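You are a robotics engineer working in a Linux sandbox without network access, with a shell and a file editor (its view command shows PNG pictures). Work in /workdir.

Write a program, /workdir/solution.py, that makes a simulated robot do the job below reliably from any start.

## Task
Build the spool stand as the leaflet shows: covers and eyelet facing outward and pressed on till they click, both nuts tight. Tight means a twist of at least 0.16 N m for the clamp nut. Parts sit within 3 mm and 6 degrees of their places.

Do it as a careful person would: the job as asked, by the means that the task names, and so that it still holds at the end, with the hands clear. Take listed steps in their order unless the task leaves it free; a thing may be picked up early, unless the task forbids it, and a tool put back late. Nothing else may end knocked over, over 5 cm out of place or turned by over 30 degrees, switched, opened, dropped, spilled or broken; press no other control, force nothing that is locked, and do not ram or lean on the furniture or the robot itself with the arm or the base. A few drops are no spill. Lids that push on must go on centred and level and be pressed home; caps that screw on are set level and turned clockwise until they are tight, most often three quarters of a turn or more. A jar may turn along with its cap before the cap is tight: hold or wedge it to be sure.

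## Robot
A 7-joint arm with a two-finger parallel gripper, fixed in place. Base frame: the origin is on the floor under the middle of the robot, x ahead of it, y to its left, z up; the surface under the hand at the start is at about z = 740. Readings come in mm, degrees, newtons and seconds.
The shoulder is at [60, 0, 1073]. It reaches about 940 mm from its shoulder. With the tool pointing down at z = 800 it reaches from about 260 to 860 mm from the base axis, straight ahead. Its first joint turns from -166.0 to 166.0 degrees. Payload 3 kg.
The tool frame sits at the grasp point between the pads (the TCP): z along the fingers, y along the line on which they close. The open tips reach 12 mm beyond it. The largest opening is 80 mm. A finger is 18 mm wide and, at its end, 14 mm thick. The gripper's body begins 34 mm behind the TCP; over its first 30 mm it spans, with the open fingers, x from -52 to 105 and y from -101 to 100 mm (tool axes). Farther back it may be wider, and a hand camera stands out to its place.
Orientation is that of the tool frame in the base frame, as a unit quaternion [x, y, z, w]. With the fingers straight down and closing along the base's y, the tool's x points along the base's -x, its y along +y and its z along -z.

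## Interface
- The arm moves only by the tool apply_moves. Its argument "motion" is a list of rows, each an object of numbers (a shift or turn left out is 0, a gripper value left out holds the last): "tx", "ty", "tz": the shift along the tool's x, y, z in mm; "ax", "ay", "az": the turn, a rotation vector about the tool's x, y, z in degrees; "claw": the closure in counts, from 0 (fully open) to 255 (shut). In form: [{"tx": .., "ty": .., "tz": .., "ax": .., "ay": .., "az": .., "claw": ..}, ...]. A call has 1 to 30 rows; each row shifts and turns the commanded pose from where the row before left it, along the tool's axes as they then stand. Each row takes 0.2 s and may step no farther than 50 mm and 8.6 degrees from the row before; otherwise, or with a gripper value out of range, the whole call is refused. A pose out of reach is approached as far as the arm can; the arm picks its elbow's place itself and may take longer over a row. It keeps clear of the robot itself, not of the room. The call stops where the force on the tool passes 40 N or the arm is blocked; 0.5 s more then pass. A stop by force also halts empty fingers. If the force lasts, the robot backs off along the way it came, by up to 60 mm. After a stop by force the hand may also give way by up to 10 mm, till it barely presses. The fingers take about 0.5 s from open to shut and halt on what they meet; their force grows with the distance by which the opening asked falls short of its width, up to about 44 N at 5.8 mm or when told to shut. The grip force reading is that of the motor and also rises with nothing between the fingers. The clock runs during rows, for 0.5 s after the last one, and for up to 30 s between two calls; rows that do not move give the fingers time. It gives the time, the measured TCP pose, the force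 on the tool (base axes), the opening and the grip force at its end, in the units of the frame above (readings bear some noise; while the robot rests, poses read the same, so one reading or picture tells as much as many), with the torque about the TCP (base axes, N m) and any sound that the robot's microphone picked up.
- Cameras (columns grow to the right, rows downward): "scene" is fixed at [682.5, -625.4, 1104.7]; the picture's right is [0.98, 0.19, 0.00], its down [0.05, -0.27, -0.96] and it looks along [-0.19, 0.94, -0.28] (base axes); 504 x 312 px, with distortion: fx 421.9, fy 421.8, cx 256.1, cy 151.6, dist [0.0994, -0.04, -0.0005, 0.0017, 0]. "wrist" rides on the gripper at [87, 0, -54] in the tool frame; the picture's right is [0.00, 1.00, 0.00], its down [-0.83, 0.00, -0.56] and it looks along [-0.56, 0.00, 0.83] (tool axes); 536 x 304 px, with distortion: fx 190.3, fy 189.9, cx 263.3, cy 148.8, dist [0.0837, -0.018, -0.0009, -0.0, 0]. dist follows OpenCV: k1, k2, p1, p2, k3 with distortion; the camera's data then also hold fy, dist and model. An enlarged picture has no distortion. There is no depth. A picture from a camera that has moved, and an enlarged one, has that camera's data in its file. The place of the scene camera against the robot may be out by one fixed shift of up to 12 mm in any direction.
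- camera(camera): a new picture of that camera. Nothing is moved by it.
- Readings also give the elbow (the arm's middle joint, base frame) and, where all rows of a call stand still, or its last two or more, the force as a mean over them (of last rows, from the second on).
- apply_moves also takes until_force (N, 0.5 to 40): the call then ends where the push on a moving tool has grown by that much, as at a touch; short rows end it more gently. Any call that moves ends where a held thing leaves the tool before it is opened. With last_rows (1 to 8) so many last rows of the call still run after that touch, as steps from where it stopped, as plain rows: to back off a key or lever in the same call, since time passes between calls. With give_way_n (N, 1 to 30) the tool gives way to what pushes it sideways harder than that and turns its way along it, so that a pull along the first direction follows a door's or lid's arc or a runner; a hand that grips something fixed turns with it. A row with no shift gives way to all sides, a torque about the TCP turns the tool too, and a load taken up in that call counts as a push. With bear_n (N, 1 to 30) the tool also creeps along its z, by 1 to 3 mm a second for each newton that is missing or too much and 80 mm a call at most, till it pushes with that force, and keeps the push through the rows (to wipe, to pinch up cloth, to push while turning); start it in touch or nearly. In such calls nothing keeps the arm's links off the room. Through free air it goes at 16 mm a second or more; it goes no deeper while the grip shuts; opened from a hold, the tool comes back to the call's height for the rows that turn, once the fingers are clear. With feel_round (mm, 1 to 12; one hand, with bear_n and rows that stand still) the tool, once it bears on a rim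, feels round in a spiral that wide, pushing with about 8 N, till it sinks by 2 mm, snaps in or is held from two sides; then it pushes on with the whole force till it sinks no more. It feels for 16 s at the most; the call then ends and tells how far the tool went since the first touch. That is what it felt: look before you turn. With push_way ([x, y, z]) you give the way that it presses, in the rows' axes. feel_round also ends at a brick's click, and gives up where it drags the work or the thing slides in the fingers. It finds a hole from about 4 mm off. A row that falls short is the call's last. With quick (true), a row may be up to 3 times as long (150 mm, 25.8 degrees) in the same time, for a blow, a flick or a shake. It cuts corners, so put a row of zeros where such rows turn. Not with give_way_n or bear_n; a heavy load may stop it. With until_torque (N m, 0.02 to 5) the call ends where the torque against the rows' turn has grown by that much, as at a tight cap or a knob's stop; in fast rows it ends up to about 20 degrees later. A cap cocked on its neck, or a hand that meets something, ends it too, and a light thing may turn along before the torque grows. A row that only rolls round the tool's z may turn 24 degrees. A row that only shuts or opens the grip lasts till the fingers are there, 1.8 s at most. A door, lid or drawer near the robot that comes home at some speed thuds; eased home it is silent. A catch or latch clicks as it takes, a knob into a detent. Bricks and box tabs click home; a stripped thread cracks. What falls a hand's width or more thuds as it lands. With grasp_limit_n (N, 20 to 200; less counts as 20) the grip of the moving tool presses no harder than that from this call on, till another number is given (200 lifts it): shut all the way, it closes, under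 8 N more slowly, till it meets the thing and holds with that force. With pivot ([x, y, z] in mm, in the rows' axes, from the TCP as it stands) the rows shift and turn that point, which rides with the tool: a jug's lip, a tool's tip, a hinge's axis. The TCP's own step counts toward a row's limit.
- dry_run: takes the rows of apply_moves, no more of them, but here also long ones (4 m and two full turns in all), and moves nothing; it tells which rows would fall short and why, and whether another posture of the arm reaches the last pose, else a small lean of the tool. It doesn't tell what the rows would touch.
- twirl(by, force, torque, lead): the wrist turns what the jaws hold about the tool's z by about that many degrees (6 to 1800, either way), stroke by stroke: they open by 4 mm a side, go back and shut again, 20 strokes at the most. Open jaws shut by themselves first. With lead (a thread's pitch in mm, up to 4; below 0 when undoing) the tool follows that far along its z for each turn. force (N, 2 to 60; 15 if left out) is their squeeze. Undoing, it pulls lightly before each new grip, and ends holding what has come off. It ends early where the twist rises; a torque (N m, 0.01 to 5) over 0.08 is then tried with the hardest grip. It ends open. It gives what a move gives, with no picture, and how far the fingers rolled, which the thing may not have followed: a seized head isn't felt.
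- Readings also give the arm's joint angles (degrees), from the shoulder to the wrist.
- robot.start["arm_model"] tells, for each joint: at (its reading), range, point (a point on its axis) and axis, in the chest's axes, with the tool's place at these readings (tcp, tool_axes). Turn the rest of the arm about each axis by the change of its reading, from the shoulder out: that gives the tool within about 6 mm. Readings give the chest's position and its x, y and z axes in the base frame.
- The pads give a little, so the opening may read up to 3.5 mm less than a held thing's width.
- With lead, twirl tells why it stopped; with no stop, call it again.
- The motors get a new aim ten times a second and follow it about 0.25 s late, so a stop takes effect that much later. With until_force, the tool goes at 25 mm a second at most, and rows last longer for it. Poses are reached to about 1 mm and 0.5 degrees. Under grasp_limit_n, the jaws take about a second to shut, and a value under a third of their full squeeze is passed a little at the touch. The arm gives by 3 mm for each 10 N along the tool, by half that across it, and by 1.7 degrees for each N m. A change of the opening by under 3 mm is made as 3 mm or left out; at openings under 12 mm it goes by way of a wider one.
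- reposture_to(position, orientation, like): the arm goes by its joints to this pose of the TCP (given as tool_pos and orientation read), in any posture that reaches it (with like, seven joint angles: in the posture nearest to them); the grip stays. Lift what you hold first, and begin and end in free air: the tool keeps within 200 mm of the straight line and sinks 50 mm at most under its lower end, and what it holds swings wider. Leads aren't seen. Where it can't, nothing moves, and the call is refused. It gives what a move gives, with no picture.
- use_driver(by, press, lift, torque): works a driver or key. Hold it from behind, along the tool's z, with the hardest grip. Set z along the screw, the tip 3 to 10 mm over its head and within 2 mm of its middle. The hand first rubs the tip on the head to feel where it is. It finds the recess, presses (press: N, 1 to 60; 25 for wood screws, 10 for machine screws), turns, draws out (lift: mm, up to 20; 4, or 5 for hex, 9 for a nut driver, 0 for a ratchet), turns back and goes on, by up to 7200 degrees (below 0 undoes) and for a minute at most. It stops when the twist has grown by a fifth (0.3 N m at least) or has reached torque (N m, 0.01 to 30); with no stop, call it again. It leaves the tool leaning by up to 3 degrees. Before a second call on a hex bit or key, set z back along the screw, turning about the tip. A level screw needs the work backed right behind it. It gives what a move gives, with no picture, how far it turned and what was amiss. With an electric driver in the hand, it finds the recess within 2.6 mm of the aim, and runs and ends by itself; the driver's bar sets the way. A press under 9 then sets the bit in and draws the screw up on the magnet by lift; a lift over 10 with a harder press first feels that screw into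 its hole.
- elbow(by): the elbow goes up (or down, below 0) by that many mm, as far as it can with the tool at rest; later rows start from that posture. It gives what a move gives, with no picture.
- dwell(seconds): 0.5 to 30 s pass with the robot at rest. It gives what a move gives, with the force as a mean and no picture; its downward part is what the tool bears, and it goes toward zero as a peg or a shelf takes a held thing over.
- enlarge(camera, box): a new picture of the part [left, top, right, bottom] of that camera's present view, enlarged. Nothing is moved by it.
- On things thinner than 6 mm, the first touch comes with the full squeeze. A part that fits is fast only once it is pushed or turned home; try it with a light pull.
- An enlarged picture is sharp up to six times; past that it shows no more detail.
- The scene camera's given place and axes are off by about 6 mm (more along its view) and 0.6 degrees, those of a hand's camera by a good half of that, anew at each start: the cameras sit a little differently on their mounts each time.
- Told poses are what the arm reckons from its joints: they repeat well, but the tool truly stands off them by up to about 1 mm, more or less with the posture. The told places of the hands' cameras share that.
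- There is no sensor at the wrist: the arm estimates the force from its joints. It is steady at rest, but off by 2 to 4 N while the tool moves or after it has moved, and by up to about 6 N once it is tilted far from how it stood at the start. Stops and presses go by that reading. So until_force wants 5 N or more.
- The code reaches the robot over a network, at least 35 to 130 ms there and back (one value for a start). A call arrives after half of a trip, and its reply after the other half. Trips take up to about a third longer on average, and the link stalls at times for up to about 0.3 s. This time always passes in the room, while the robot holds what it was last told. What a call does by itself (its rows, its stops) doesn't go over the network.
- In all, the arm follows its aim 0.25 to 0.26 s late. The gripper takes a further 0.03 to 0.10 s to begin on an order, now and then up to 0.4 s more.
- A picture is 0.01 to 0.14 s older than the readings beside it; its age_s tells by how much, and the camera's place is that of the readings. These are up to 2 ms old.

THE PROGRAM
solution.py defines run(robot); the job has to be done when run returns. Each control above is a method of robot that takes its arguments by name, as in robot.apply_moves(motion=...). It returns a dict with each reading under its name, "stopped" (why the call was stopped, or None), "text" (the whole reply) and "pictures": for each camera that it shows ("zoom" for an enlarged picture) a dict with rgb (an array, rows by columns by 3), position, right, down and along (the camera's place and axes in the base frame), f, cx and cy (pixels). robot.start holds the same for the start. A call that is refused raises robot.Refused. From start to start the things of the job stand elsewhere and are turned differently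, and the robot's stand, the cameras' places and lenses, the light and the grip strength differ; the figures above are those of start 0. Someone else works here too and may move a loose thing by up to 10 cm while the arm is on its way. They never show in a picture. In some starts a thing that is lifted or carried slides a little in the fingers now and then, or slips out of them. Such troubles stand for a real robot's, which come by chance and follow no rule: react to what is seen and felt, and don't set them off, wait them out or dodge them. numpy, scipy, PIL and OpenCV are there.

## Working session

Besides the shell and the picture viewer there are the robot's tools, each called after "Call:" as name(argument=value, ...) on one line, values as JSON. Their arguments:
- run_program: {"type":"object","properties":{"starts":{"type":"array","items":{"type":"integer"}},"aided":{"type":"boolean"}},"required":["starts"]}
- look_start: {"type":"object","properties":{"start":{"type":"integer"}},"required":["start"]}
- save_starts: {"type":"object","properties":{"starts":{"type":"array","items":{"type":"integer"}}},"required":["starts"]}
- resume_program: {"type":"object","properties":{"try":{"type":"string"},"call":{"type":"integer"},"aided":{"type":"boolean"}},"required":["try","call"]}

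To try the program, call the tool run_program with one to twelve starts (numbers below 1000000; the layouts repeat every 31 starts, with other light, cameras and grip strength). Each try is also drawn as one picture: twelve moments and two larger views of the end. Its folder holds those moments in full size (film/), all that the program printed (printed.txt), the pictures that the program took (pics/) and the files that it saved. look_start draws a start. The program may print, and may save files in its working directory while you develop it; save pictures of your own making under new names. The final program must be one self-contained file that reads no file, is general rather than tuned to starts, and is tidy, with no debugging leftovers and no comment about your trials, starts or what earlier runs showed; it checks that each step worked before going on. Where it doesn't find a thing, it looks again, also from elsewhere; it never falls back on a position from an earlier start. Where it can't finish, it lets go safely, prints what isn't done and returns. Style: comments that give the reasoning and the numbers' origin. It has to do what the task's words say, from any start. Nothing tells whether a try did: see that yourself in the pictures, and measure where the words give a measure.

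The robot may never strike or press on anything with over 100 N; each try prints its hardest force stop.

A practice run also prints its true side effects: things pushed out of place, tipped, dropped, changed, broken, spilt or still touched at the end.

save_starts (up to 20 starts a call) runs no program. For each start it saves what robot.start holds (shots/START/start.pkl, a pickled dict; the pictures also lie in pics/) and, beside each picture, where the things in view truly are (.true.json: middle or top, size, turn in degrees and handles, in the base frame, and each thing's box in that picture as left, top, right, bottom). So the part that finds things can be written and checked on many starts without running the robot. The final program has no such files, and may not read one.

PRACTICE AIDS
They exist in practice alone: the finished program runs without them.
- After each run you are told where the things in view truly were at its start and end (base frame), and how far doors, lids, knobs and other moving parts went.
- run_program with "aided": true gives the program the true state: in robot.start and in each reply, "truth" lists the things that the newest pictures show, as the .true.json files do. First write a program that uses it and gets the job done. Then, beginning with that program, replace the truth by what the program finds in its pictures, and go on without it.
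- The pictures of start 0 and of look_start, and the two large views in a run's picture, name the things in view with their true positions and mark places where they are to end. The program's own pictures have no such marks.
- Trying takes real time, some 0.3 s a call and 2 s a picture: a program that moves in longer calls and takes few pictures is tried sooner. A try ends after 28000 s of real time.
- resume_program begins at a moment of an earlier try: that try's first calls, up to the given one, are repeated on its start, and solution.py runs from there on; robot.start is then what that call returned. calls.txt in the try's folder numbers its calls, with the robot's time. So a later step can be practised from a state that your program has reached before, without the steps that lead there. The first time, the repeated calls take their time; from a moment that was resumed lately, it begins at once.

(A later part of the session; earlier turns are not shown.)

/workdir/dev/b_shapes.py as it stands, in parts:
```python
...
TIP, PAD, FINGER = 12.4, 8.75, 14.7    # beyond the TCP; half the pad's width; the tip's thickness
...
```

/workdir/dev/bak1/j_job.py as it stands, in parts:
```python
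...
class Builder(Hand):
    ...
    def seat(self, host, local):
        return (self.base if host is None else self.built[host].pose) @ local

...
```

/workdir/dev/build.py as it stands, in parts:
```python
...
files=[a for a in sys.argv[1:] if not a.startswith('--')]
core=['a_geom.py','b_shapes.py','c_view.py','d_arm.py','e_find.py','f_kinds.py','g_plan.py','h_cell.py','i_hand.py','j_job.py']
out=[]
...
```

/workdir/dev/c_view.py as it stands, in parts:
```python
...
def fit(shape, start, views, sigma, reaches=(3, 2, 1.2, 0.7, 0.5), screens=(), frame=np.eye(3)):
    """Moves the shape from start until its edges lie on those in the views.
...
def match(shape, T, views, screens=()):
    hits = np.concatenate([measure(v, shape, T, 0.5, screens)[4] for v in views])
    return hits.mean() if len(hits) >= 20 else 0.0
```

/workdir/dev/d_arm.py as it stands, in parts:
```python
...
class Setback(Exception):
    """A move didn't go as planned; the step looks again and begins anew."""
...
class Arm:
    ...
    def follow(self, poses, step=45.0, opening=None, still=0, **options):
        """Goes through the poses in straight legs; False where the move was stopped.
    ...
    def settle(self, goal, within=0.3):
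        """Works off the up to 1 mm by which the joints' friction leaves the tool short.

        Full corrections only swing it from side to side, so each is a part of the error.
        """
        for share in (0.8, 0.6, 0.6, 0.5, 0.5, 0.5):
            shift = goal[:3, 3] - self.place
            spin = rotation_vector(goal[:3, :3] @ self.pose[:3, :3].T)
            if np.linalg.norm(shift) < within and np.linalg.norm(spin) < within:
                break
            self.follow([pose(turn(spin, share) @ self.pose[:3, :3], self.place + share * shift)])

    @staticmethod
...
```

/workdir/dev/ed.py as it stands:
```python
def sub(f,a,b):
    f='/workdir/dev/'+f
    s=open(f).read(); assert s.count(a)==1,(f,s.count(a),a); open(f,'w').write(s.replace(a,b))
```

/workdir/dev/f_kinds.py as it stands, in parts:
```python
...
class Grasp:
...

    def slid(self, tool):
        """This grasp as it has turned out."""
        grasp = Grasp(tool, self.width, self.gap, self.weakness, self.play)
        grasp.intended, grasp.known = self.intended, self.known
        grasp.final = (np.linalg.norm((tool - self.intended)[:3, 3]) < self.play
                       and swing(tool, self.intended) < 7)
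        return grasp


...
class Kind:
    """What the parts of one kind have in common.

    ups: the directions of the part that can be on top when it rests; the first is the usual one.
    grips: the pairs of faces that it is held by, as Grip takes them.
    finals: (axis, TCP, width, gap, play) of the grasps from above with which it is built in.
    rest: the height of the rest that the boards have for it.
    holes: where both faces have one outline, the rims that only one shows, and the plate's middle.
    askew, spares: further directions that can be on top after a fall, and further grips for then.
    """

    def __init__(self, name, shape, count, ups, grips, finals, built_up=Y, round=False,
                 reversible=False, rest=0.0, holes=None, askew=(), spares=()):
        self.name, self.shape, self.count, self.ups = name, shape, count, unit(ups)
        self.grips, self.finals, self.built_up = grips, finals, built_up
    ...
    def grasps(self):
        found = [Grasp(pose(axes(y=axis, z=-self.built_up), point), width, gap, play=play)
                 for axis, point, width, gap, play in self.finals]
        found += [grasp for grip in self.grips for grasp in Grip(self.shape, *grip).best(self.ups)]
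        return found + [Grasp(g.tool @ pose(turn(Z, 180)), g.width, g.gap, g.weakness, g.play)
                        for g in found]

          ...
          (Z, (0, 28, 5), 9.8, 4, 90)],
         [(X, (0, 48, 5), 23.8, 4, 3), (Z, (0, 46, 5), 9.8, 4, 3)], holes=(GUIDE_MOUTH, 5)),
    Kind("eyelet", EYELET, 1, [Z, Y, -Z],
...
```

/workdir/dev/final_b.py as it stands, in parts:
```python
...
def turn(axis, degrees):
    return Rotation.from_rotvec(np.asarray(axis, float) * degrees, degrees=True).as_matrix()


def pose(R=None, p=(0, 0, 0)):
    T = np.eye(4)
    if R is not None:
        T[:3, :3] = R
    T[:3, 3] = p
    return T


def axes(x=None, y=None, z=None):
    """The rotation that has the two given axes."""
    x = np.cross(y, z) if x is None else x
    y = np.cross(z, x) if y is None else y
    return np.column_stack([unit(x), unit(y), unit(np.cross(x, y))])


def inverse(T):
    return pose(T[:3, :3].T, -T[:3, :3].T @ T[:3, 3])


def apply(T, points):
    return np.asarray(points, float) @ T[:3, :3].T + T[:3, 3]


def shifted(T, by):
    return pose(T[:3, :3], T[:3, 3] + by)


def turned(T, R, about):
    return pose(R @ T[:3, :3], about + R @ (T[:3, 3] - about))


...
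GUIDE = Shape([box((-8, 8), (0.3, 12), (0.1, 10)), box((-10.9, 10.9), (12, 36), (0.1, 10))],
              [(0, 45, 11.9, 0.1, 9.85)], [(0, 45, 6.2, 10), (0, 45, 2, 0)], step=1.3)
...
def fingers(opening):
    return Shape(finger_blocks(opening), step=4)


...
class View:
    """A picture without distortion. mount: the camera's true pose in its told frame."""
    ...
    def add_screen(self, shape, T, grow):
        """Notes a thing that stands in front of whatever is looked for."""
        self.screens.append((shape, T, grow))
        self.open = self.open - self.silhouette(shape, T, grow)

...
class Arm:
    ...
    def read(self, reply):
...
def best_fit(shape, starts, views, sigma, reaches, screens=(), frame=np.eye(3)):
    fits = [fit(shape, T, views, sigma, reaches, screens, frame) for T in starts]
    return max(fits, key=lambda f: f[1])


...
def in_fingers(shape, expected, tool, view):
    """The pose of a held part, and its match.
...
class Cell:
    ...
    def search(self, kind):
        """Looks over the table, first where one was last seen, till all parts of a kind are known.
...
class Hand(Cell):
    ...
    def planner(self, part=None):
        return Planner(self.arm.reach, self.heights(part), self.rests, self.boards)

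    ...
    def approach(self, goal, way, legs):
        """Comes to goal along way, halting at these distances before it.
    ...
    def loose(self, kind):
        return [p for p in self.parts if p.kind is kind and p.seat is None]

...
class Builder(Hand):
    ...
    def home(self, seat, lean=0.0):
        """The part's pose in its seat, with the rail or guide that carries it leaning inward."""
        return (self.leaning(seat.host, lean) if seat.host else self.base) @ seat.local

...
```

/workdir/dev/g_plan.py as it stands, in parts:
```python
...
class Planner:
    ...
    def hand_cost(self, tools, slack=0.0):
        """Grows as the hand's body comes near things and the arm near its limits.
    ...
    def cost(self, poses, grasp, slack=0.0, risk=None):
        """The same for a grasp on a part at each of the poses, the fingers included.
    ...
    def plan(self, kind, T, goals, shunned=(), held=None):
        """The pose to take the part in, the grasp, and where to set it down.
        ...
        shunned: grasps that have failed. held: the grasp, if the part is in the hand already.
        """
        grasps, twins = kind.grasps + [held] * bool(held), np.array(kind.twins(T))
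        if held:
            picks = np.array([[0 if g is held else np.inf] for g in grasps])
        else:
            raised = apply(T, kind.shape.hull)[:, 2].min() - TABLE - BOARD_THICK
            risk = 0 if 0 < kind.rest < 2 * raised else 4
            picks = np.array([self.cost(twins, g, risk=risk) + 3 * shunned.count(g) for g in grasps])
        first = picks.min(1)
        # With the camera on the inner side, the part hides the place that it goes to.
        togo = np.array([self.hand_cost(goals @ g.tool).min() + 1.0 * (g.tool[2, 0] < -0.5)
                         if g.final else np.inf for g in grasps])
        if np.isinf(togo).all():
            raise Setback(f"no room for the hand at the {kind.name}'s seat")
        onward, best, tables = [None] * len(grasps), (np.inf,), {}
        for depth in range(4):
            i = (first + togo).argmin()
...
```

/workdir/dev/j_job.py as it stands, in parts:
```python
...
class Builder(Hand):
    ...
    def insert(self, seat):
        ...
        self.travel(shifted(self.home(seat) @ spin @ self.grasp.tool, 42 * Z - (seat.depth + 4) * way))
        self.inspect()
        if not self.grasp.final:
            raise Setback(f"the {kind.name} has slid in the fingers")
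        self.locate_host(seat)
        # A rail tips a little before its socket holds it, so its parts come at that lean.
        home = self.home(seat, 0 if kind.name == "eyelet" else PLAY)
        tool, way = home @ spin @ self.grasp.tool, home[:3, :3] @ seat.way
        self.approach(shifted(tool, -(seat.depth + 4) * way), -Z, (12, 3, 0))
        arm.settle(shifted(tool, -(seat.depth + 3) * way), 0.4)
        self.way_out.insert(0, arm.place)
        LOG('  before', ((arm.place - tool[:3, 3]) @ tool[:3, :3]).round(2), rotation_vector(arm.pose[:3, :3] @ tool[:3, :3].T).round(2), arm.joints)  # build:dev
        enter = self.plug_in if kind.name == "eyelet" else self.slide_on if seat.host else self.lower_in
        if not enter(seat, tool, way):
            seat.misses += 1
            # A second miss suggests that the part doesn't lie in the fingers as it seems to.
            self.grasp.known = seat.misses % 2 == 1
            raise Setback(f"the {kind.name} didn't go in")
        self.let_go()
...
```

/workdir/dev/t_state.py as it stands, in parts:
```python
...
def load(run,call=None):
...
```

```bash
cd /workdir/runs; grep -vE ' seed | inspect ' 046_start221/log.txt | sed -n '8,50p' | cut -c1-190; tail -2 046_start221/truth.txt | cut -c1-500; python3 - <<'EOF'
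import glob,re,numpy as np
# lateral miss by step index, for creeps that begin >= 13 mm out, while nothing touches
M={}
for f in glob.glob('04[36]*/trace.txt'):
    k=0;last=-9;touched=False;first=0
    for l in open(f):
        m=re.match(r'\d+ #(\d+)\s+\. (\S+) \[(.*?)\] (\S+) \[(.*?)\]',l)
        if not m: continue
        c=int(m[1]); left=float(m[2]); miss=np.array(m[3].split(),float); push=float(m[4]); aside=np.array(m[5].split(),float)
        if c!=last+1: k=0;touched=False;first=left
        last=c;k+=1
        if abs(miss[2])<1e-6 and first>13 and not touched: M.setdefault(k,[]).append(np.linalg.norm(miss))
        touched|=push>1.5 or np.linalg.norm(aside)>1.5
for k in sorted(M)[:10]: print(k,len(M[k]),np.percentile(M[k],[50,90,99]).round(2))
EOF
```

```text
174 #64 STEP 0 rail 723
174 #64 cost 14.1
174 #64 plan rail w 60 tcp [0 7.5 20.5] z [0 -0.26 -0.97] cam 0.26 to ([468 600 748] [0 0 1])
193 #66 locate rail 5 0.62 [-0.3 -2.2 0] [445.4 661.1 756.5] [0 0 1]
202 #73 grip -1.2 36.0 [0.08 -1.01 -0.38] [-0.2 -0.2 0.1] [-2.1 -0.9 0.8] [39.6 65.8 29.9 70.3 -51.1 44.1 -120.7]
222 #85 put [-0.24 -0.04 0.23] [0 -0.1 -0.1] [46.5 57 8.2 76.4 9.7 50 72.5]
227 #88 cost 9.8
227 #88 plan rail w 60 tcp [0 14.5 20] z [0 -0.59 -0.81] cam -0.59 to ([218 562 748] [0 1 0])
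240 #91 locate rail 5 0.75 [0.2 -0.4 0] [489.6 588.4 756.5] [0 0 1]
247 #98 grip -1.3 36.1 [0.53 0.9 -0.15] [-0.2 0.1 0.1] [0 -1.4 1.1] [18.9 75 46.5 66 -13 62.4 -104]
255 #102 spot no longer suits
255 #102 cost 6.0
255 #102 plan rail w 60 tcp [-0.2 15.1 19.6] z [0 -0.59 -0.81] cam 0.81 to ([216 562 748] [0 1 0])
275 #111 put [0.39 0.08 0.41] [-0.2 -0.1 -0.1] [73.7 53.3 19.3 92.2 -61.3 83.9 -27.6]
280 #114 cost 0.3
280 #114 plan rail w 13.3 tcp [-6 27.5 6.6] z [0 -1 0] cam -0.0 to None
287 #117 toppled? 0.59 0.6 [0 1 0]
287 #117 locate rail 5 0.59 [0.3 0.3 0] [209.1 566.7 771.8] [0 1 0]
296 #124 grip -0.4 36.3 [0.06 -0.25 0.21] [0.2 -0.1 0.2] [0.3 -0.5 0.7] [31.8 47.8 43 112.9 -50.6 40.5 -135.5]
305 #129 base 0.69 [-0.45 0.11 0.08] [0.01 0 -0.02] 740.08
312 #135 before [-0.23 0 -15.04] [0.11 -0.23 0.16] [23.8 38.9 11 107.8 -12.9 33.6 -10.7]
321 #141 wiggle 12.2 2.8
324 #142 wiggle 12.3 3.7
328 #143 wiggle 12.5 3.2
344 #153 left -0.06 4.8
355 #160 base 0.79 [-0.27 -0.36 0.01] [0.19 0.22 0.01] 740.09
355 #161 confirm rail 0.74 [-0.3 0.1 0.6] [1.3 0.2 -0.1]
356 #162 STEP 1 rail 973
356 #162 cost 26.5
356 #162 plan rail w 60 tcp [0 2 19] z [0 0.71 -0.71] cam 0.67 to ([735 301 748] [0 0 1])
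368 #164 toppled? 0.02 0.13 [0 0 1]
368 #164 locate rail 5 0.02 [-0.5 -5.8 1.1] [896.4 299.1 756.5] [0 0 1]
368 #165 toppled? 0.05 0.18 [0 0 1]
368 #165 locate rail 22 0.05 [16.8 14.4 1.1] [913.6 319.3 756.5] [0 0 1]
379 #172 cost inf
379 #172 rescues 0 []
379 #172 SETBACK Setback('no way to take the rail')
395 #173 STEP 1 rail 1027
396 #180 cost inf
396 #180 rescues 0 []
396 #180 SETBACK Setback('no way to take the rail')
405 #181 STEP 1 rail 1046
407 #188 cost inf
254 [('base', 562, 380, 767, -36, 0), ('rail', 587, 362, 772, 54, 91), ('bearing', 396, 464, 755, -48, 0), ('bearing', 359, 504, 755, -48, 0), ('rail', 943, 329, 749, -97, 0), ('bearing', 691, 215, 755, -47, 0), ('bearing', 729, 175, 755, -47, 0), ('bar', 708, 107, 758, -47, 0), ('guide', 229, 514, 753, 122, 0), ('cover', 387, 578, 760, -48, 0), ('nut', 303, 535, 754, -142, 0), ('cover', 804, 198, 760, -47, 0), ('nut', 737, 128, 754, -147, 0), ('eyelet', 456, 516, 756, 2, 0), ('board', 790, 184,
255 [('base', 562, 380, 767, -36, 0), ('rail', 587, 362, 772, 54, 91), ('bearing', 396, 464, 755, -48, 0), ('bearing', 359, 504, 755, -48, 0), ('rail', 943, 329, 749, -97, 0), ('bearing', 691, 215, 755, -47, 0), ('bearing', 729, 175, 755, -47, 0), ('bar', 708, 107, 758, -47, 0), ('guide', 229, 514, 753, 122, 0), ('cover', 387, 578, 760, -48, 0), ('nut', 303, 535, 754, -142, 0), ('cover', 804, 198, 760, -47, 0), ('nut', 737, 128, 754, -147, 0), ('eyelet', 456, 516, 756, 2, 0), ('board', 790, 184,
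1 132 [0.3  0.63 0.97]
2 119 [0.28 0.63 0.94]
3 109 [0.28 0.57 0.7 ]
4 96 [0.3  0.58 0.91]
5 63 [0.28 0.54 0.78]
6 35 [0.32 0.57 0.74]
7 29 [0.28 0.63 0.82]
8 22 [0.22 0.49 0.64]
9 20 [0.28 0.51 0.64]
10 16 [0.21 0.37 0.49]
```

```bash
cd /workdir/runs; python3 - <<'EOF'
import glob,re
for f in sorted(glob.glob('0[34]*/log.txt')):
    L=open(f).read().split('\n')
    for i,l in enumerate(L):
        if 'plan guide' in l and 'to None' in l:
            w=re.search(r' w (\S+)',l)[1]; seg=[]
            for m in L[i+1:]:
                if 'plan ' in m or 'STEP' in m: break
                seg.append(m)
            ins=[re.findall(r'\[(-?[\d.]+) (-?[\d.]+) (-?[\d.]+)\]',m)[-1] for m in seg if 'inspect' in m and '[' in m]
            print(f.split('/')[0],'w',w,'grip',[m.split()[3] for m in seg if ' grip ' in m],'rot',ins[-1:] ,'wig',sum('wiggle' in m for m in seg),[m.split(' ',2)[2][:40] for m in seg if 'SETBACK' in m or ' left' in m])
EOF
```

```text
030_start1 w 23.8 grip ['-0.7'] rot [('0.3', '-0.2', '0')] wig 0 ['left 0.25 5.0']
030_start11 w 23.8 grip ['-0.7'] rot [('-0.4', '-1.7', '0')] wig 0 ['left 0.31 5.7']
030_start3 w 9.8 grip ['0.1'] rot [('-0.2', '-2.2', '0')] wig 0 ['left -0.12 5.0']
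030_start6 w 23.8 grip ['-0.6'] rot [('0.4', '-1.7', '0')] wig 0 ['left 0.33 5.4']
033_start10 w 23.8 grip ['-0.6'] rot [('0.2', '-0.6', '0')] wig 5 ['left 11.5 5.0', "SETBACK the guide didn't go in"]
033_start10 w 23.8 grip [] rot [('0', '-0.4', '0')] wig 4 ['left 0.85 5.4']
033_start12 w 23.8 grip [] rot [] wig 0 []
033_start12 w 23.8 grip [] rot [] wig 0 []
033_start12 w 23.8 grip [] rot [] wig 0 []
033_start12 w 23.8 grip [] rot [] wig 0 []
033_start12 w 23.8 grip [] rot [] wig 0 []
033_start12 w 23.8 grip [] rot [] wig 0 []
033_start12 w 23.8 grip [] rot [] wig 0 []
033_start12 w 23.8 grip [] rot [] wig 0 []
033_start12 w 23.8 grip [] rot [] wig 0 []
033_start12 w 23.8 grip [] rot [] wig 0 []
033_start12 w 23.8 grip [] rot [] wig 0 []
033_start12 w 23.8 grip [] rot [] wig 0 ['SETBACK no good hold on the guide']
033_start12 w 23.8 grip [] rot [] wig 0 []
033_start12 w 23.8 grip [] rot [] wig 0 []
033_start12 w 23.8 grip [] rot [] wig 0 []
033_start12 w 23.8 grip [] rot [] wig 0 []
033_start12 w 23.8 grip [] rot [] wig 0 []
033_start12 w 23.8 grip [] rot [] wig 0 []
033_start12 w 23.8 grip [] rot [] wig 0 []
033_start12 w 23.8 grip [] rot [] wig 0 []
033_start12 w 23.8 grip [] rot [] wig 0 ['SETBACK no good hold on the guide']
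033_start12 w 23.8 grip [] rot [] wig 0 []
033_start12 w 23.8 grip [] rot [] wig 0 []
033_start12 w 23.8 grip [] rot [] wig 0 []
033_start12 w 23.8 grip [] rot [] wig 0 []
033_start12 w 23.8 grip [] rot [] wig 0 []
033_start12 w 23.8 grip [] rot [] wig 0 []
033_start12 w 23.8 grip [] rot [] wig 0 []
033_start12 w 23.8 grip [] rot [] wig 0 []
033_start12 w 23.8 grip [] rot [] wig 0 []
033_start12 w 23.8 grip [] rot [] wig 0 []
033_start12 w 23.8 grip [] rot [] wig 0 []
033_start12 w 23.8 grip [] rot [] wig 0 ['SETBACK no good hold on the guide']
033_start12 w 23.8 grip [] rot [] wig 0 []
033_start12 w 23.8 grip [] rot [] wig 0 []
033_start12 w 23.8 grip [] rot [] wig 0 []
033_start12 w 23.8 grip [] rot [] wig 0 []
033_start12 w 23.8 grip [] rot [] wig 0 []
033_start12 w 23.8 grip [] rot [] wig 0 []
033_start12 w 23.8 grip [] rot [] wig 0 []
033_start12 w 23.8 grip [] rot [] wig 0 []
033_start12 w 23.8 grip [] rot [] wig 0 []
033_start12 w 23.8 grip [] rot [] wig 0 []
033_start12 w 23.8 grip [] rot [] wig 0 []
033_start12 w 23.8 grip [] rot [] wig 0 ['SETBACK no good hold on the guide']
033_start12 w 23.8 grip [] rot [] wig 0 []
033_start12 w 23.8 grip [] rot [] wig 0 []
033_start12 w 23.8 grip [] rot [] wig 0 []
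033_start12 w 23.8 grip [] rot [] wig 0 []
033_start12 w 23.8 grip [] rot [] wig 0 []
033_start12 w 23.8 grip [] rot [] wig 0 []
033_start12 w 23.8 grip [] rot [] wig 0 []
033_start12 w 23.8 grip [] rot [] wig 0 []
033_start12 w 23.8 grip [] rot [] wig 0 []
033_start12 w 23.8 grip [] rot [] wig 0 []
033_start12 w 23.8 grip [] rot [] wig 0 []
033_start12 w 23.8 grip [] rot [] wig 0 ['SETBACK no good hold on the guide']
033_start12 w 23.8 grip [] rot [] wig 0 []
033_start12 w 23.8 grip [] rot [] wig 0 []
033_start12 w 23.8 grip [] rot [] wig 0 []
033_start12 w 23.8 grip [] rot [] wig 0 []
033_start12 w 23.8 grip [] rot [] wig 0 []
033_start12 w 23.8 grip [] rot [] wig 0 []
033_start12 w 23.8 grip [] rot [] wig 0 []
033_start12 w 23.8 grip [] rot [] wig 0 []
033_start12 w 23.8 grip [] rot [] wig 0 ['SETBACK no good hold on the guide']
033_start12 w 23.8 grip [] rot [] wig 0 []
033_start12 w 23.8 grip [] rot [] wig 0 []
033_start12 w 23.8 grip [] rot [] wig 0 []
033_start12 w 23.8 grip [] rot [] wig 0 []
033_start12 w 23.8 grip [] rot [] wig 0 []
033_start12 w 23.8 grip [] rot [] wig 0 []
033_start12 w 23.8 grip [] rot [] wig 0 []
033_start12 w 23.8 grip [] rot [] wig 0 []
033_start12 w 23.8 grip [] rot [] wig 0 []
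033_start12 w 23.8 grip [] rot [] wig 0 []
033_start12 w 23.8 grip [] rot [] wig 0 []
033_start12 w 23.8 grip [] rot [] wig 0 ['SETBACK no good hold on the guide']
033_start12 w 23.8 grip [] rot [] wig 0 []
033_start12 w 23.8 grip [] rot [] wig 0 []
033_start12 w 23.8 grip [] rot [] wig 0 []
033_start12 w 23.8 grip [] rot [] wig 0 []
033_start12 w 23.8 grip [] rot [] wig 0 []
033_start12 w 23.8 grip [] rot [] wig 0 []
033_start12 w 23.8 grip [] rot [] wig 0 []
033_start12 w 23.8 grip [] rot [] wig 0 []
033_start12 w 23.8 grip [] rot [] wig 0 []
033_start12 w 23.8 grip [] rot [] wig 0 []
033_start12 w 23.8 grip [] rot [] wig 0 []
033_start12 w 23.8 grip [] rot [] wig 0 ['SETBACK no good hold on the guide']
033_start12 w 23.8 grip [] rot [] wig 0 []
033_start12 w 23.8 grip [] rot [] wig 0 []
033_start12 w 23.8 grip [] rot [] wig 0 []
033_start12 w 23.8 grip [] rot [] wig 0 []
033_start12 w 23.8 grip [] rot [] wig 0 []
033_start12 w 23.8 grip [] rot [] wig 0 []
033_start12 w 23.8 grip [] rot [] wig 0 []
033_start12 w 23.8 grip [] rot [] wig 0 []
033_start12 w 23.8 grip [] rot [] wig 0 []
033_start12 w 23.8 grip [] rot [] wig 0 []
033_start12 w 23.8 grip [] rot [] wig 0 ['SETBACK no good hold on the guide']
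033_start13 w 23.8 grip ['-0.8'] rot [('-0.1', '-1.1', '0')] wig 0 ['left -0.18 6.1']
033_start14 w 9.8 grip ['0.3'] rot [('0.1', '-1.4', '0')] wig 1 ['left -0.35 5.7']
033_start16 w 23.8 grip ['-0.8'] rot [('0.6', '-1.6', '0')] wig 1 ['left 0.03 4.9']
033_start4 w 9.8 grip ['0.3'] rot [('0.1', '-1.4', '0')] wig 1 ['left -0.07 4.8']
033_start5 w 23.8 grip [] rot [] wig 0 []
033_start5 w 23.8 grip [] rot [] wig 0 []
033_start5 w 23.8 grip ['-0.7'] rot [('0.4', '-0.1', '0')] wig 0 ['left 0.5 5.2']
033_start7 w 23.8 grip ['-0.6'] rot [('-0.9', '-0.7', '0')] wig 0 ['left 0.28 6.3']
033_start8 w 9.8 grip ['0.2'] rot [('0', '-1.3', '0')] wig 0 ['left 0.36 5.3']
033_start9 w 23.8 grip [] rot [] wig 0 []
033_start9 w 23.8 grip [] rot [] wig 0 []
033_start9 w 23.8 grip [] rot [] wig 0 []
033_start9 w 23.8 grip [] rot [] wig 0 []
033_start9 w 23.8 grip [] rot [] wig 0 []
033_start9 w 23.8 grip [] rot [] wig 0 []
033_start9 w 23.8 grip [] rot [] wig 0 []
033_start9 w 23.8 grip [] rot [] wig 0 []
033_start9 w 23.8 grip [] rot [] wig 0 []
033_start9 w 23.8 grip [] rot [] wig 0 []
033_start9 w 23.8 grip [] rot [] wig 0 []
033_start9 w 23.8 grip [] rot [] wig 0 []
033_start9 w 23.8 grip [] rot [] wig 0 ['SETBACK no good hold on the guide']
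033_start9 w 23.8 grip [] rot [] wig 0 []
033_start9 w 23.8 grip [] rot [] wig 0 []
033_start9 w 23.8 grip [] rot [] wig 0 []
033_start9 w 23.8 grip [] rot [] wig 0 []
033_start9 w 23.8 grip [] rot [] wig 0 []
033_start9 w 9.8 grip [] rot [] wig 0 []
033_start9 w 9.8 grip ['-9.8'] rot [] wig 0 ['SETBACK the fingers missed the guide']
033_start9 w 9.8 grip ['-9.8'] rot [] wig 0 ['SETBACK the fingers missed the guide']
033_start9 w 23.8 grip [] rot [] wig 0 []
033_start9 w 23.8 grip [] rot [] wig 0 []
033_start9 w 23.8 grip [] rot [] wig 0 []
033_start9 w 23.8 grip [] rot [] wig 0 []
033_start9 w 23.8 grip [] rot [] wig 0 []
033_start9 w 23.8 grip [] rot [] wig 0 []
033_start9 w 9.8 grip [] rot [] wig 0 []
033_start9 w 9.8 grip ['-9.8'] rot [] wig 0 ['SETBACK the fingers missed the guide']
033_start9 w 9.8 grip ['-9.8'] rot [] wig 0 ['SETBACK the fingers missed the guide']
033_start9 w 23.8 grip [] rot [] wig 0 []
033_start9 w 23.8 grip [] rot [] wig 0 []
033_start9 w 23.8 grip [] rot [] wig 0 []
033_start9 w 23.8 grip [] rot [] wig 0 []
033_start9 w 23.8 grip [] rot [] wig 0 []
033_start9 w 23.8 grip [] rot [] wig 0 []
033_start9 w 9.8 grip [] rot [] wig 0 []
033_start9 w 9.8 grip ['-9.8'] rot [] wig 0 ['SETBACK the fingers missed the guide']
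036_start0 w 23.8 grip ['-0.7'] rot [('-1.5', '-0.8', '1.2')] wig 1 ['left 0.15 5.6']
036_start1 w 23.8 grip ['-0.7'] rot [] wig 0 ['left 0.46 5.8']
036_start12 w 23.8 grip ['-0.7'] rot [('0.9', '-1.1', '-0.1')] wig 0 ['left 0.17 4.9']
036_start15 w 9.8 grip ['0.1'] rot [] wig 0 ['left 0.33 4.0']
036_start17 w 23.8 grip ['-0.7'] rot [('0.6', '-1.5', '0')] wig 1 ['left 0.06 7.2']
036_start18 w 23.8 grip ['-0.8'] rot [] wig 0 ['left 0.22 5.9']
036_start19 w 23.8 grip ['-0.7'] rot [('-0.6', '-1.6', '0')] wig 0 ['left 0.57 6.8']
036_start2 w 23.8 grip ['-0.6'] rot [('0.3', '-0.8', '0')] wig 0 ['left -0.07 5.5']
036_start3 w 9.8 grip ['0.1'] rot [] wig 0 ['left -0.23 5.4']
036_start4 w 23.8 grip ['-0.8'] rot [('5.3', '-1.9', '0')] wig 2 ['left 0.33 7.2']
036_start8 w 9.8 grip ['0.2'] rot [] wig 0 ['left -0.23 8.3']
036_start9 w 23.8 grip ['-0.7'] rot [] wig 0 ['left 0.34 7.9']
037_start31 w 23.8 grip ['-0.8'] rot [('1.5', '-1.7', '-0.1')] wig 0 ['left 0.06 4.5']
037_start32 w 23.8 grip ['-0.8'] rot [] wig 3 ['left 0.26 5.4']
037_start33 w 23.8 grip ['-0.7'] rot [] wig 0 ['left 0.21 4.0']
037_start34 w 9.8 grip ['0.2'] rot [] wig 1 ['left -0.33 4.3']
037_start35 w 9.8 grip ['0.3'] rot [('0', '-58.3', '-0.1')] wig 0 ["SETBACK can't make out the guide in the "]
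037_start35 w 9.8 grip ['0.3'] rot [] wig 0 ['left 0.4 5.1']
037_start36 w 9.8 grip ['0.2'] rot [] wig 0 ['left 0.24 5.1']
037_start37 w 23.8 grip ['-0.6'] rot [] wig 1 ['left 0.26 8.4']
037_start38 w 23.8 grip ['-0.7'] rot [('0.5', '-1.1', '0')] wig 1 ['left -0.04 4.5']
037_start39 w 9.8 grip ['0.3'] rot [('-0.3', '-1.2', '0')] wig 0 ['left -0.07 4.7']
037_start40 w 23.8 grip ['-0.6'] rot [] wig 0 ['left 0.41 4.2']
037_start41 w 23.8 grip ['-0.8'] rot [('-3.9', '-1.5', '0')] wig 0 ['left 0.24 4.4']
037_start42 w 23.8 grip ['-0.7'] rot [('1.9', '-1.3', '0.2')] wig 0 ['left 0.04 4.3']
038_start32 w 23.8 grip ['-0.8'] rot [('-1', '-1', '0')] wig 2 ['left 0.47 6.6']
038_start32 w 23.8 grip ['-0.8'] rot [] wig 0 ['left -0.28 4.3']
038_start37 w 23.8 grip ['-0.6'] rot [] wig 0 ['left 0.39 4.3']
038_start39 w 9.8 grip ['0.3'] rot [('-0.5', '0.2', '-0.1')] wig 2 ['left -0.24 5.4']
038_start40 w 23.8 grip ['-0.6'] rot [] wig 0 ['left 0.1 7.6']
038_start41 w 9.8 grip ['0.3'] rot [('0.4', '-2', '0.1')] wig 0 ['left -0.34 7.7']
038_start41 w 23.8 grip ['-0.8'] rot [('0.9', '-1.2', '0')] wig 1 ['left 0.11 6.2']
038_start42 w 23.8 grip ['-0.7'] rot [('-0.2', '-1.5', '0')] wig 0 ['left 0.19 4.4']
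038_start43 w 9.8 grip ['0.2'] rot [] wig 0 ['left -0.38 5.7']
038_start44 w 23.8 grip ['-0.7'] rot [] wig 0 ['left -0.13 4.7']
038_start45 w 23.8 grip ['-0.7'] rot [('0.4', '-1.6', '0')] wig 1 ['left 0.54 5.8']
038_start46 w 9.8 grip ['0.3'] rot [('0', '-1.7', '0')] wig 0 ['left -0.35 5.7']
039_start32 w 23.8 grip ['-0.8'] rot [] wig 0 ['left 0.15 8.7']
039_start32 w 23.8 grip ['-0.8'] rot [('-0.7', '-1.6', '0')] wig 0 ['left 0.31 5.4']
039_start37 w 9.8 grip ['0.2'] rot [('0.2', '-0.3', '-0.1')] wig 1 ['left -0.43 6.0']
039_start39 w 9.8 grip ['0.3'] rot [] wig 2 ['left 0.0 7.0']
039_start40 w 23.8 grip ['-0.6'] rot [] wig 1 ['left 0.38 7.9']
039_start41 w 23.8 grip ['-0.8'] rot [] wig 0 ['left 0.8 5.6']
039_start41 w 23.8 grip ['-0.8'] rot [('-1.4', '-1.7', '0.3')] wig 0 ['left 0.9 5.5']
039_start42 w 23.8 grip ['-0.7'] rot [] wig 0 ['left -0.04 5.7']
039_start43 w 9.8 grip ['0.2'] rot [] wig 0 ['left -0.04 5.5']
039_start44 w 23.8 grip ['-0.7'] rot [('0.9', '-0.9', '-0.2')] wig 0 ['left 0.04 5.9']
039_start45 w 9.8 grip ['0.3'] rot [('0.2', '-2', '-0.1')] wig 0 ['left -0.51 4.6']
039_start46 w 9.8 grip ['0.3'] rot [] wig 0 ['left 0.5 6.5']
040_start63 w 23.8 grip ['-0.7'] rot [] wig 0 ['left 0.35 5.1']
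040_start64 w 23.8 grip ['-0.8'] rot [('0.2', '-0.9', '-0.1')] wig 0 ['left 0.01 4.8']
040_start65 w 9.8 grip ['0.1'] rot [] wig 0 ['left -0.28 6.1']
040_start71 w 23.8 grip ['-0.6'] rot [] wig 0 ['left 0.22 5.7']
040_start72 w 23.8 grip ['-0.7'] rot [('0.7', '-1.2', '0')] wig 1 ['left -0.25 4.1']
040_start74 w 9.8 grip ['0.3'] rot [] wig 3 ['left -0.01 6.2']
040_start76 w 9.8 grip ['0.2'] rot [] wig 1 ['left -0.16 5.1']
040_start77 w 9.8 grip ['0.1'] rot [] wig 3 ['left -0.15 5.8']
041_start105 w 23.8 grip ['-0.6'] rot [] wig 0 ['left 0.44 8.2']
041_start109 w 23.8 grip ['-0.6'] rot [] wig 0 ['left 0.36 6.9']
041_start110 w 23.8 grip ['-0.7'] rot [] wig 0 ['left 0.15 5.0']
041_start111 w 23.8 grip ['-0.8'] rot [('0.7', '-1.6', '0')] wig 1 ['left 0.4 5.9']
041_start112 w 23.8 grip ['-0.6'] rot [] wig 0 ['left 0.53 4.8']
041_start95 w 9.8 grip ['0.3'] rot [] wig 5 ['left 0.01 5.9']
041_start96 w 9.8 grip ['0.2'] rot [('-0.2', '-1.7', '0')] wig 3 ['left -0.0 4.2']
041_start97 w 23.8 grip ['-0.8'] rot [] wig 1 ['left -0.19 6.1']
041_start98 w 9.8 grip ['0.2'] rot [] wig 0 ['left 0.08 4.8']
043_start125 w 23.8 grip ['-0.8'] rot [('1.5', '-1.8', '0.2')] wig 1 ['left 0.41 5.6']
043_start128 w 9.8 grip ['0.1'] rot [] wig 0 ['left 0.34 4.6']
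043_start130 w 23.8 grip ['-0.8'] rot [] wig 1 ['left 0.7 6.1']
043_start131 w 23.8 grip ['-0.9'] rot [('0.9', '-1.2', '-0.5')] wig 0 ['left 0.49 5.7']
043_start132 w 9.8 grip ['0.1'] rot [] wig 0 ['left 0.41 6.5']
043_start134 w 23.8 grip ['-0.6'] rot [] wig 0 ['left 0.59 8.4']
043_start135 w 23.8 grip ['-0.7'] rot [('-5.3', '-1.8', '-0.3')] wig 2 ['left 0.85 4.3']
043_start137 w 23.8 grip [] rot [] wig 0 []
043_start137 w 9.8 grip ['0.1'] rot [] wig 0 ['left -0.26 4.4']
043_start138 w 9.8 grip ['0.1'] rot [] wig 0 ['left -0.06 5.3']
043_start93 w 23.8 grip ['-0.8'] rot [('0.6', '-1.1', '-0.1')] wig 0 ['left 0.62 4.3']
046_start217 w 23.8 grip ['-0.6'] rot [] wig 0 []
046_start217 w 23.8 grip ['-0.6'] rot [] wig 1 ['left 0.2 7.5']
046_start222 w 23.8 grip ['-0.8'] rot [] wig 0 []
046_start222 w 23.8 grip [] rot [] wig 0 []
046_start222 w 23.8 grip ['-0.8'] rot [('0.7', '-1.9', '-0.1')] wig 0 ['left 0.09 5.5']
046_start224 w 23.8 grip ['-0.6'] rot [] wig 0 []
046_start224 w 23.8 grip ['-0.6'] rot [('0', '-1.8', '0')] wig 0 ['left -0.05 7.5']
```

```bash
cd /workdir/dev; cat > t48.py <<'EOF'
import json,cv2,numpy as np,importlib.util
spec=importlib.util.spec_from_file_location('S','/workdir/dev/final_b.py'); S=importlib.util.module_from_spec(spec); spec.loader.exec_module(S)
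from scipy.spatial.transform import Rotation
np.set_printoptions(suppress=True,precision=1)
def pic(n):
    p=json.load(open(f'/workdir/runs/047_start26/pics/{n}.json')); p['rgb']=cv2.imread(f'/workdir/runs/047_start26/pics/{n}.png')[...,::-1].copy(); return p
w=pic('000_wrist'); 
cam=S.pose(np.array([[0,1,0],[-.829,0,-.559],[-.559,0,.829]]).T,(87,0,-54))
for n in ('1540_zoom','1562_zoom'):
    v=S.View(pic(n)); tool=v.told@S.inverse(cam)
    v.add_screen(S.fingers(23),tool,1.2)
    st=[]
    for flip in (0,180):
        T=tool@S.inverse(S.pose(S.axes(y=S.X,z=-S.Y),(0,48,5))@S.pose(S.turn(S.Z,flip)))
        for a in range(-24,25,4):
            for d in (0,3,6):
                st.append(S.shifted(S.turned(T,S.turn(tool[:3,0],a),S.apply(T,(0,45,5))),d*tool[:3,2]))
    T,q=S.best_fit(S.GUIDE,st,[v],(1,1,1.5,3,2,1.5),(2.5,1.5,1,.7,.5),frame=tool[:3,:3])
    L=S.inverse(tool)@T
    print(n,round(q,2),'head',S.apply(L,(0,45,5)),'length axis',np.degrees(np.arcsin(-L[:2,1])),'lowest',S.apply(L,S.GUIDE.hull)[:,2].max().round(1))
EOF
python3 t48.py
```

```text
1540_zoom 0.54 head [ 2.1 -0.6  1.3] length axis [-6.6  4. ] lowest 46.7
1562_zoom 0.94 head [ 0.8 -1.   2.4] length axis [-1.  19.9] lowest 47.2
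```

```bash
cd /workdir/dev; cat >> t48.py <<'EOF'
v=S.View(pic('1540_zoom')); tool=v.told@S.inverse(cam); v.add_screen(S.fingers(23),tool,1.2)
res=[]
for flip in (0,180):
    T0=tool@S.inverse(S.pose(S.axes(y=S.X,z=-S.Y),(0,48,5))@S.pose(S.turn(S.Z,flip)))
    T,q=S.in_fingers(S.GUIDE,T0,tool,v); L=S.inverse(tool)@T
    print('in_fingers',flip,round(q,2),S.apply(L,(0,45,5)),np.degrees(np.arcsin(-L[:2,1])))
    for a in (0,2,4,6,8):
      for d in (-1,1,3):
        T=S.shifted(S.turned(T0,S.turn(tool[:3,0],a),S.apply(T0,(0,45,5))),d*tool[:3,2]+tool[:3,:3]@(0.8,-1,0))
        for s in (1,-1):
            T1=T if s==1 else S.shifted(S.turned(T0,S.turn(tool[:3,0],-a),S.apply(T0,(0,45,5))),d*tool[:3,2]+tool[:3,:3]@(0.8,-1,0))
            T1,q=S.fit(S.GUIDE,T1,[v],(1,1,1.5,3,2,1.5),(1.5,1,.7,.5),frame=tool[:3,:3]); L=S.inverse(tool)@T1
            res.append((round(q,2),flip,S.apply(L,(0,45,5)),np.degrees(np.arcsin(-L[:2,1])),S.apply(L,S.GUIDE.hull)[:,2].max().round(1)))
for r in sorted(res,key=lambda r:-r[0])[:5]: print(*r)
EOF
python3 t48.py | tail -7
```

```text
in_fingers 0 0.13 [-0.1  0.1  2.8] [ 0.2 -0. ]
in_fingers 180 0.14 [-0.   0.1  2.9] [ 0.1 -0.1]
0.5 0 [ 1.1 -0.9  1.7] [-0.7  5. ] 46.9
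0.5 0 [ 1.1 -1.   1.7] [-0.5  5.2] 46.9
0.44 180 [ 1.  -1.   1.7] [-0.7  5.1] 47.0
0.43 180 [ 0.9 -1.   1.7] [-0.4  5.3] 47.0
0.39 0 [ 1.2 -0.4  3.1] [-1.2  4.2] 48.3
```

```bash
cd /workdir/dev; cat ed.py; mkdir -p bak10; cp [a-k]_*.py bak10/; PYTHONPATH=. python3 - <<'EOF'
from ed import sub
sub('d_arm.py','''        Full corrections only swing it from side to side, so each is a part of the error.
        """''','''        Full corrections only swing it from side to side, so each is a part of the error.
        False where a move was stopped.
        """''')
sub('d_arm.py','''            self.follow([pose(turn(spin, share) @ self.pose[:3, :3], self.place + share * shift)])
''','''            if not self.follow([pose(turn(spin, share) @ self.pose[:3, :3], self.place + share * shift)]):
                return False
        return True
''')
sub('j_job.py','''        self.approach(shifted(tool, -(seat.depth + 4) * way), -Z, (12, 3, 0))
        arm.settle(shifted(tool, -(seat.depth + 3) * way), 0.4)
''','''        # Over a rim, there is room for the 4 to 5 mm by which a part may slide down in the fingers.
        before = shifted(tool, -(seat.depth + (3 if seat.host else 6)) * way)
        self.approach(shifted(before, -way), -Z, (12, 3, 0))
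        if not arm.settle(before, 0.4):
            raise Setback(arm.reply["stopped"])
''')
sub('f_kinds.py','''    def slid(self, tool):''','''    def likeness(self, other):
        """1 for a grasp whose tips go to the same two places, falling off over about a finger's width."""
        apart = np.linalg.norm(apply(self.tool, TIP * Z) - apply(other.tool, TIP * Z))
        return abs(self.tool[:3, 1] @ other.tool[:3, 1]) * np.exp(-apart / FINGER)

    def slid(self, tool):''')
sub('f_kinds.py','''    finals: (axis, TCP, width, gap, play) of the grasps from above with which it is built in.
''','''    finals: (axis, TCP, width, gap, play, any weakness) of the grasps from above that build it in.
''')
sub('f_kinds.py','''width, gap, play=play)
                 for axis, point, width, gap, play in self.finals]''','''width, gap, *weakness, play=play)
                 for axis, point, width, gap, play, *weakness in self.finals]''')
sub('f_kinds.py','''         [(X, (0, 48, 5), 23.8, 4, 3), (Z, (0, 46, 5), 9.8, 4, 3)], holes''','''         # Its round head can roll between the pads, so the flat faces are the first choice.
         [(Z, (0, 46, 5), 9.8, 4, 3), (X, (0, 48, 5), 23.8, 4, 3, 5)], holes''')
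sub('g_plan.py','''            picks = np.array([self.cost(twins, g, risk=risk) + 3 * shunned.count(g) for g in grasps])
''','''            picks = np.array([self.cost(twins, g, risk=risk) + 2 * shunned.count(g)
                              + 2 * sum(map(g.likeness, shunned)) for g in grasps])
''')
EOF
grep -n "^FINGER\|FINGER =\|TIP" b_shapes.py | head -5; cat t_plan.py t_state.py | head -70
```

```text
def sub(f,a,b):
    f='/workdir/dev/'+f
    s=open(f).read(); assert s.count(a)==1,(f,s.count(a),a); open(f,'w').write(s.replace(a,b))
35:PIN_X, PIN_Y, PIN_TIP = 42, 33.9, 18    # the rail's pins
51:    [(s * PIN_X, PIN_Y, 3.85, 4.8, PIN_TIP - 1) for s in (-1, 1)],
52:    [(s * PIN_X, PIN_Y, 2.9, PIN_TIP) for s in (-1, 1)])
81:TIP, PAD, FINGER = 12.4, 8.75, 14.7    # beyond the TCP; half the pad's width; the tip's thickness
82:PAD_OUTLINE = (PAD - 2.5, TIP), (PAD, TIP - 2.5), (PAD, -5.5)
from j_job import *
import pickle,time,sys
for r in sys.argv[1:]:
    S=pickle.load(open(f'../runs/{r}/state.pkl','rb')); reach=Reach(S['start'])
    parts=[Part(KIND[n],levelled(KIND[n],T,14) if n!='rail' else T) for n,T in S['parts']]
    for p in parts: p.pose[2,3]={'bearing':752,'cover':756,'bar':754,'rail':p.pose[2,3]}.get(p.kind.name,748)
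    B=S['base']; seats=dict(rail=pose(axes(y=Z,z=X),(21.4,0,8)),bar=pose(p=34.5*Z),nut=pose(p=(68,0,42.5)),guide=pose(axes(y=Z,z=-Y),(0,-77,8)))
    seats['bearing']=seats['rail']@pose(p=(42,34,5)); seats['cover']=seats['rail']@pose(p=(0,12.4,13)); seats['eyelet']=seats['guide']@pose(p=(0,45,3))
    for p in parts:
        h=Heights(S['fixed'].astype(np.float32)); h.add(BASE,B)
        for o in parts:
            if o is not p: h.add(o.shape,o.pose)
        t=time.time(); P=Planner(reach,h,Heights(S['rests'].astype(np.float32)*757),S['boards'])
        try:
            c,T,g,on=P.plan(p.kind,p.pose,np.array(p.kind.twins(B@seats[p.kind.name])))
            print(p.kind.name,round(c,1),g.width,g.tool[:3,3].round(1),g.tool[:3,2].round(2),'cam',(T@g.tool)[2,0].round(2),None if on is None else (on[:3,3].round(),on[2,:3].round()),round(time.time()-t,1))
        except Setback as e: print(e,time.time()-t)
import sys,pickle,zlib,types,glob,time
import numpy as np
sys.path.insert(0,'/workdir/dev')
import z_dev
from j_job import *
import d_arm,e_find,h_cell,i_hand,j_job
np.set_printoptions(suppress=True,linewidth=200,precision=2)
class R:
    class Refused(Exception): pass
def load(run,call=None):
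    if call is None: call=max(int(f.split('_')[-1][:-4]) for f in glob.glob(f'/workdir/runs/{run}/state_*.bin'))
    S=pickle.loads(zlib.decompress(open(f'/workdir/runs/{run}/state_{call}.bin','rb').read()))
    r=R(); r.start=S['start']; c=Builder(r); KIND={k.name:k for k in KINDS}
    for n in 'mount grey boards base leaflet camera lens frame'.split(): setattr(c,n,S[n])
    c.fixed=Heights(S['fixed'].astype(np.float32)); c.rests=Heights(S['rests'].astype(np.float32))
    for n,T,seat in S['parts']:
        c.parts.append(Part(KIND[n],T)); c.parts[-1].seat=seat
    for s,(i,done) in zip(c.seats,S['seats']): s.part,s.done=None if i is None else c.parts[i],done
    return c
def drawmap(c,out='/workdir/pics/a.png',extra=None):
    h=np.maximum(c.heights().z,c.rests.z)
    im=cv2.applyColorMap(np.clip((h-740)*4,0,255).astype(np.uint8),cv2.COLORMAP_TURBO)
    im=im[100:620,350:900][::-1,::-1]
    cv2.imwrite(out,cv2.resize(im,None,fx=1.6,fy=1.6,interpolation=cv2.INTER_NEAREST))
import json,functools
from PIL import Image
@functools.lru_cache(None)
def shots(run):
    calls=[int(l.split()[0]) for l in open(f'/workdir/runs/{run}/calls.txt') if 'enlarge' in l]
    fs=sorted(glob.glob(f'/workdir/runs/{run}/pics/*_zoom.png'),key=lambda f:int(f.split('/')[-1].split('_')[0]))
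    return dict(zip(calls,fs))
def shot(run,call,c,opening=80):
    f=shots(run)[call]; d=json.load(open(f[:-3]+'json')); d['rgb']=np.array(Image.open(f).convert('RGB'))
    v=View(d,c.mount); v.tool=v.told@inverse(c.camera); v.add_screen(fingers(opening),v.tool,1.2); v.call=call
    return v
def mosaic(ims,cols=3,w=600,out='/tmp/m.png'):
    h=round(w*ims[0].shape[0]/ims[0].shape[1]); ims=[cv2.resize(i,(w,h),interpolation=cv2.INTER_AREA) for i in ims]
    while len(ims)%cols: ims.append(ims[0]*0)
    cv2.imwrite(out,np.vstack([np.hstack(ims[i:i+cols]) for i in range(0,len(ims),cols)])[...,::-1])
```

```bash
cd /workdir/dev; cat > t49.py <<'EOF'
from t_state import *
import g_plan
g_plan.LOG=lambda *a:None
for d in sorted(glob.glob('/workdir/runs/04[13]_start*')):
    run=d.split('/')[-1]
    st=sorted(int(f.split('_')[-1][:-4]) for f in glob.glob(d+'/state_*.bin'))
    for call in st[::-1][:4]:
        try: c=load(run,call)
        except Exception as e: continue
        seat=next((s for s in c.seats if not s.done),None)
        if seat is c.seats[11] and c.loose(seat.kind):
            part=c.loose(seat.kind)[0]; out=[]; goals=c.home(seat)[None]
            for k in range(4):
                P=c.planner(part); T,g,on=P.plan(seat.kind,part.pose,goals)
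                out.append(g.width)
                if on is None: break
                part.pose=on
            fin=[g for g in seat.kind.grasps if g.final]
            print(run,out,[(g.width,round(float(P.hand_cost(goals@g.tool).min()),1)) for g in fin],flush=True)
            break
c=load('043_start125',sorted(int(f.split('_')[-1][:-4]) for f in glob.glob('/workdir/runs/043_start125/state_*.bin'))[0])
for name,k in (('rail',0),('bearing',2)):
    seat=c.seats[k]; part=c.loose(seat.kind)[0]; sh=[]
    if k: c.seats[0].part=c.loose(c.seats[0].kind)[0]; c.seats[0].part.pose=c.home(c.seats[0])
    for i in range(5):
        T,g,on=c.planner(part).plan(seat.kind,part.pose,c.home(seat)[None],sh); sh.append(g); print(name,g.width,apply(g.tool,TIP*Z),g.tool[:3,2])
EOF
python3 t49.py
```

```text
041_start105 [21.8, 21.8, 9.8] [(9.8, 0.8), (23.8, 8.5), (9.8, 0.8), (23.8, 0.8)]
041_start109 [23.8, 9.8] [(9.8, 1.3), (23.8, 0.0), (9.8, 0.0), (23.8, 0.0)]
041_start110 [23.8, 9.8] [(9.8, 0.7), (23.8, 9.7), (9.8, 0.7), (23.8, 0.7)]
041_start111 [23.8, 9.8] [(9.8, 1.4), (23.8, 0.0), (9.8, 0.0), (23.8, 0.0)]
041_start112 [23.8, 9.8] [(9.8, 1.9), (23.8, 0.0), (9.8, 0.0), (23.8, 0.0)]
041_start95 [21.8, 21.8, 9.8] [(9.8, 0.1), (23.8, 1.0), (9.8, 0.1), (23.8, 0.1)]
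041_start96 [23.8, 9.8] [(9.8, 0.0), (23.8, 0.0), (9.8, 0.0), (23.8, 0.9)]
041_start97 [21.8, 21.8, 9.8] [(9.8, 0.5), (23.8, 7.1), (9.8, 0.5), (23.8, 0.5)]
041_start98 [21.8, 9.8] [(9.8, 0.5), (23.8, 1.9), (9.8, 0.5), (23.8, 0.5)]
043_start125 [23.8, 9.8] [(9.8, inf), (23.8, 0.1), (9.8, 0.2), (23.8, 0.1)]
043_start128 [21.8, 21.8, 9.8] [(9.8, 0.5), (23.8, 6.4), (9.8, 0.5), (23.8, 0.5)]
043_start130 [23.8, 9.8] [(9.8, 0.0), (23.8, 0.0), (9.8, 1.2), (23.8, 0.0)]
043_start131 [23.8, 9.8] [(9.8, 1.6), (23.8, 2.8), (9.8, 1.6), (23.8, 1.5)]
043_start132 [21.8, 21.8, 9.8] [(9.8, 0.2), (23.8, 0.1), (9.8, 0.2), (23.8, 0.4)]
043_start134 [23.8, 9.8] [(9.8, 0.1), (23.8, 0.1), (9.8, 1.7), (23.8, 0.1)]
043_start135 [23.8, 9.8] [(9.8, 0.3), (23.8, 2.0), (9.8, 0.3), (23.8, 0.3)]
043_start137 [23.8, 9.8] [(9.8, 0.2), (23.8, 1.3), (9.8, 0.2), (23.8, 0.2)]
043_start138 [21.8, 21.8, 9.8] [(9.8, 0.0), (23.8, 0.1), (9.8, 0.7), (23.8, 0.0)]
043_start93 [23.8, 9.8] [(9.8, 2.1), (23.8, 2.0), (9.8, 2.1), (23.8, 2.0)]
rail 60 [0.   4.29 8.52] [ 0.   -0.26 -0.97]
rail 23.7 [-20.    12.05   9.1 ] [ 0.  0. -1.]
rail 23.7 [21.71 12.05  9.02] [ 0.26  0.   -0.97]
rail 35.3 [-48.    30.05   1.5 ] [ 0.  0. -1.]
rail 23.7 [ 0.   12.05  9.1 ] [ 0.  0. -1.]
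bearing 21.8 [ 0.   -3.53  3.71] [ 0.   -0.81 -0.59]
bearing 21.8 [ 0.   -5.53  7.21] [ 0.   -0.81 -0.59]
bearing 21.8 [ 0.   -5.4   7.75] [ 0.   -0.84 -0.54]
bearing 21.8 [ 0.   -3.9   4.75] [ 0.   -0.84 -0.54]
bearing 21.8 [ 0.   -3.64  3.2 ] [ 0.   -0.78 -0.63]
```

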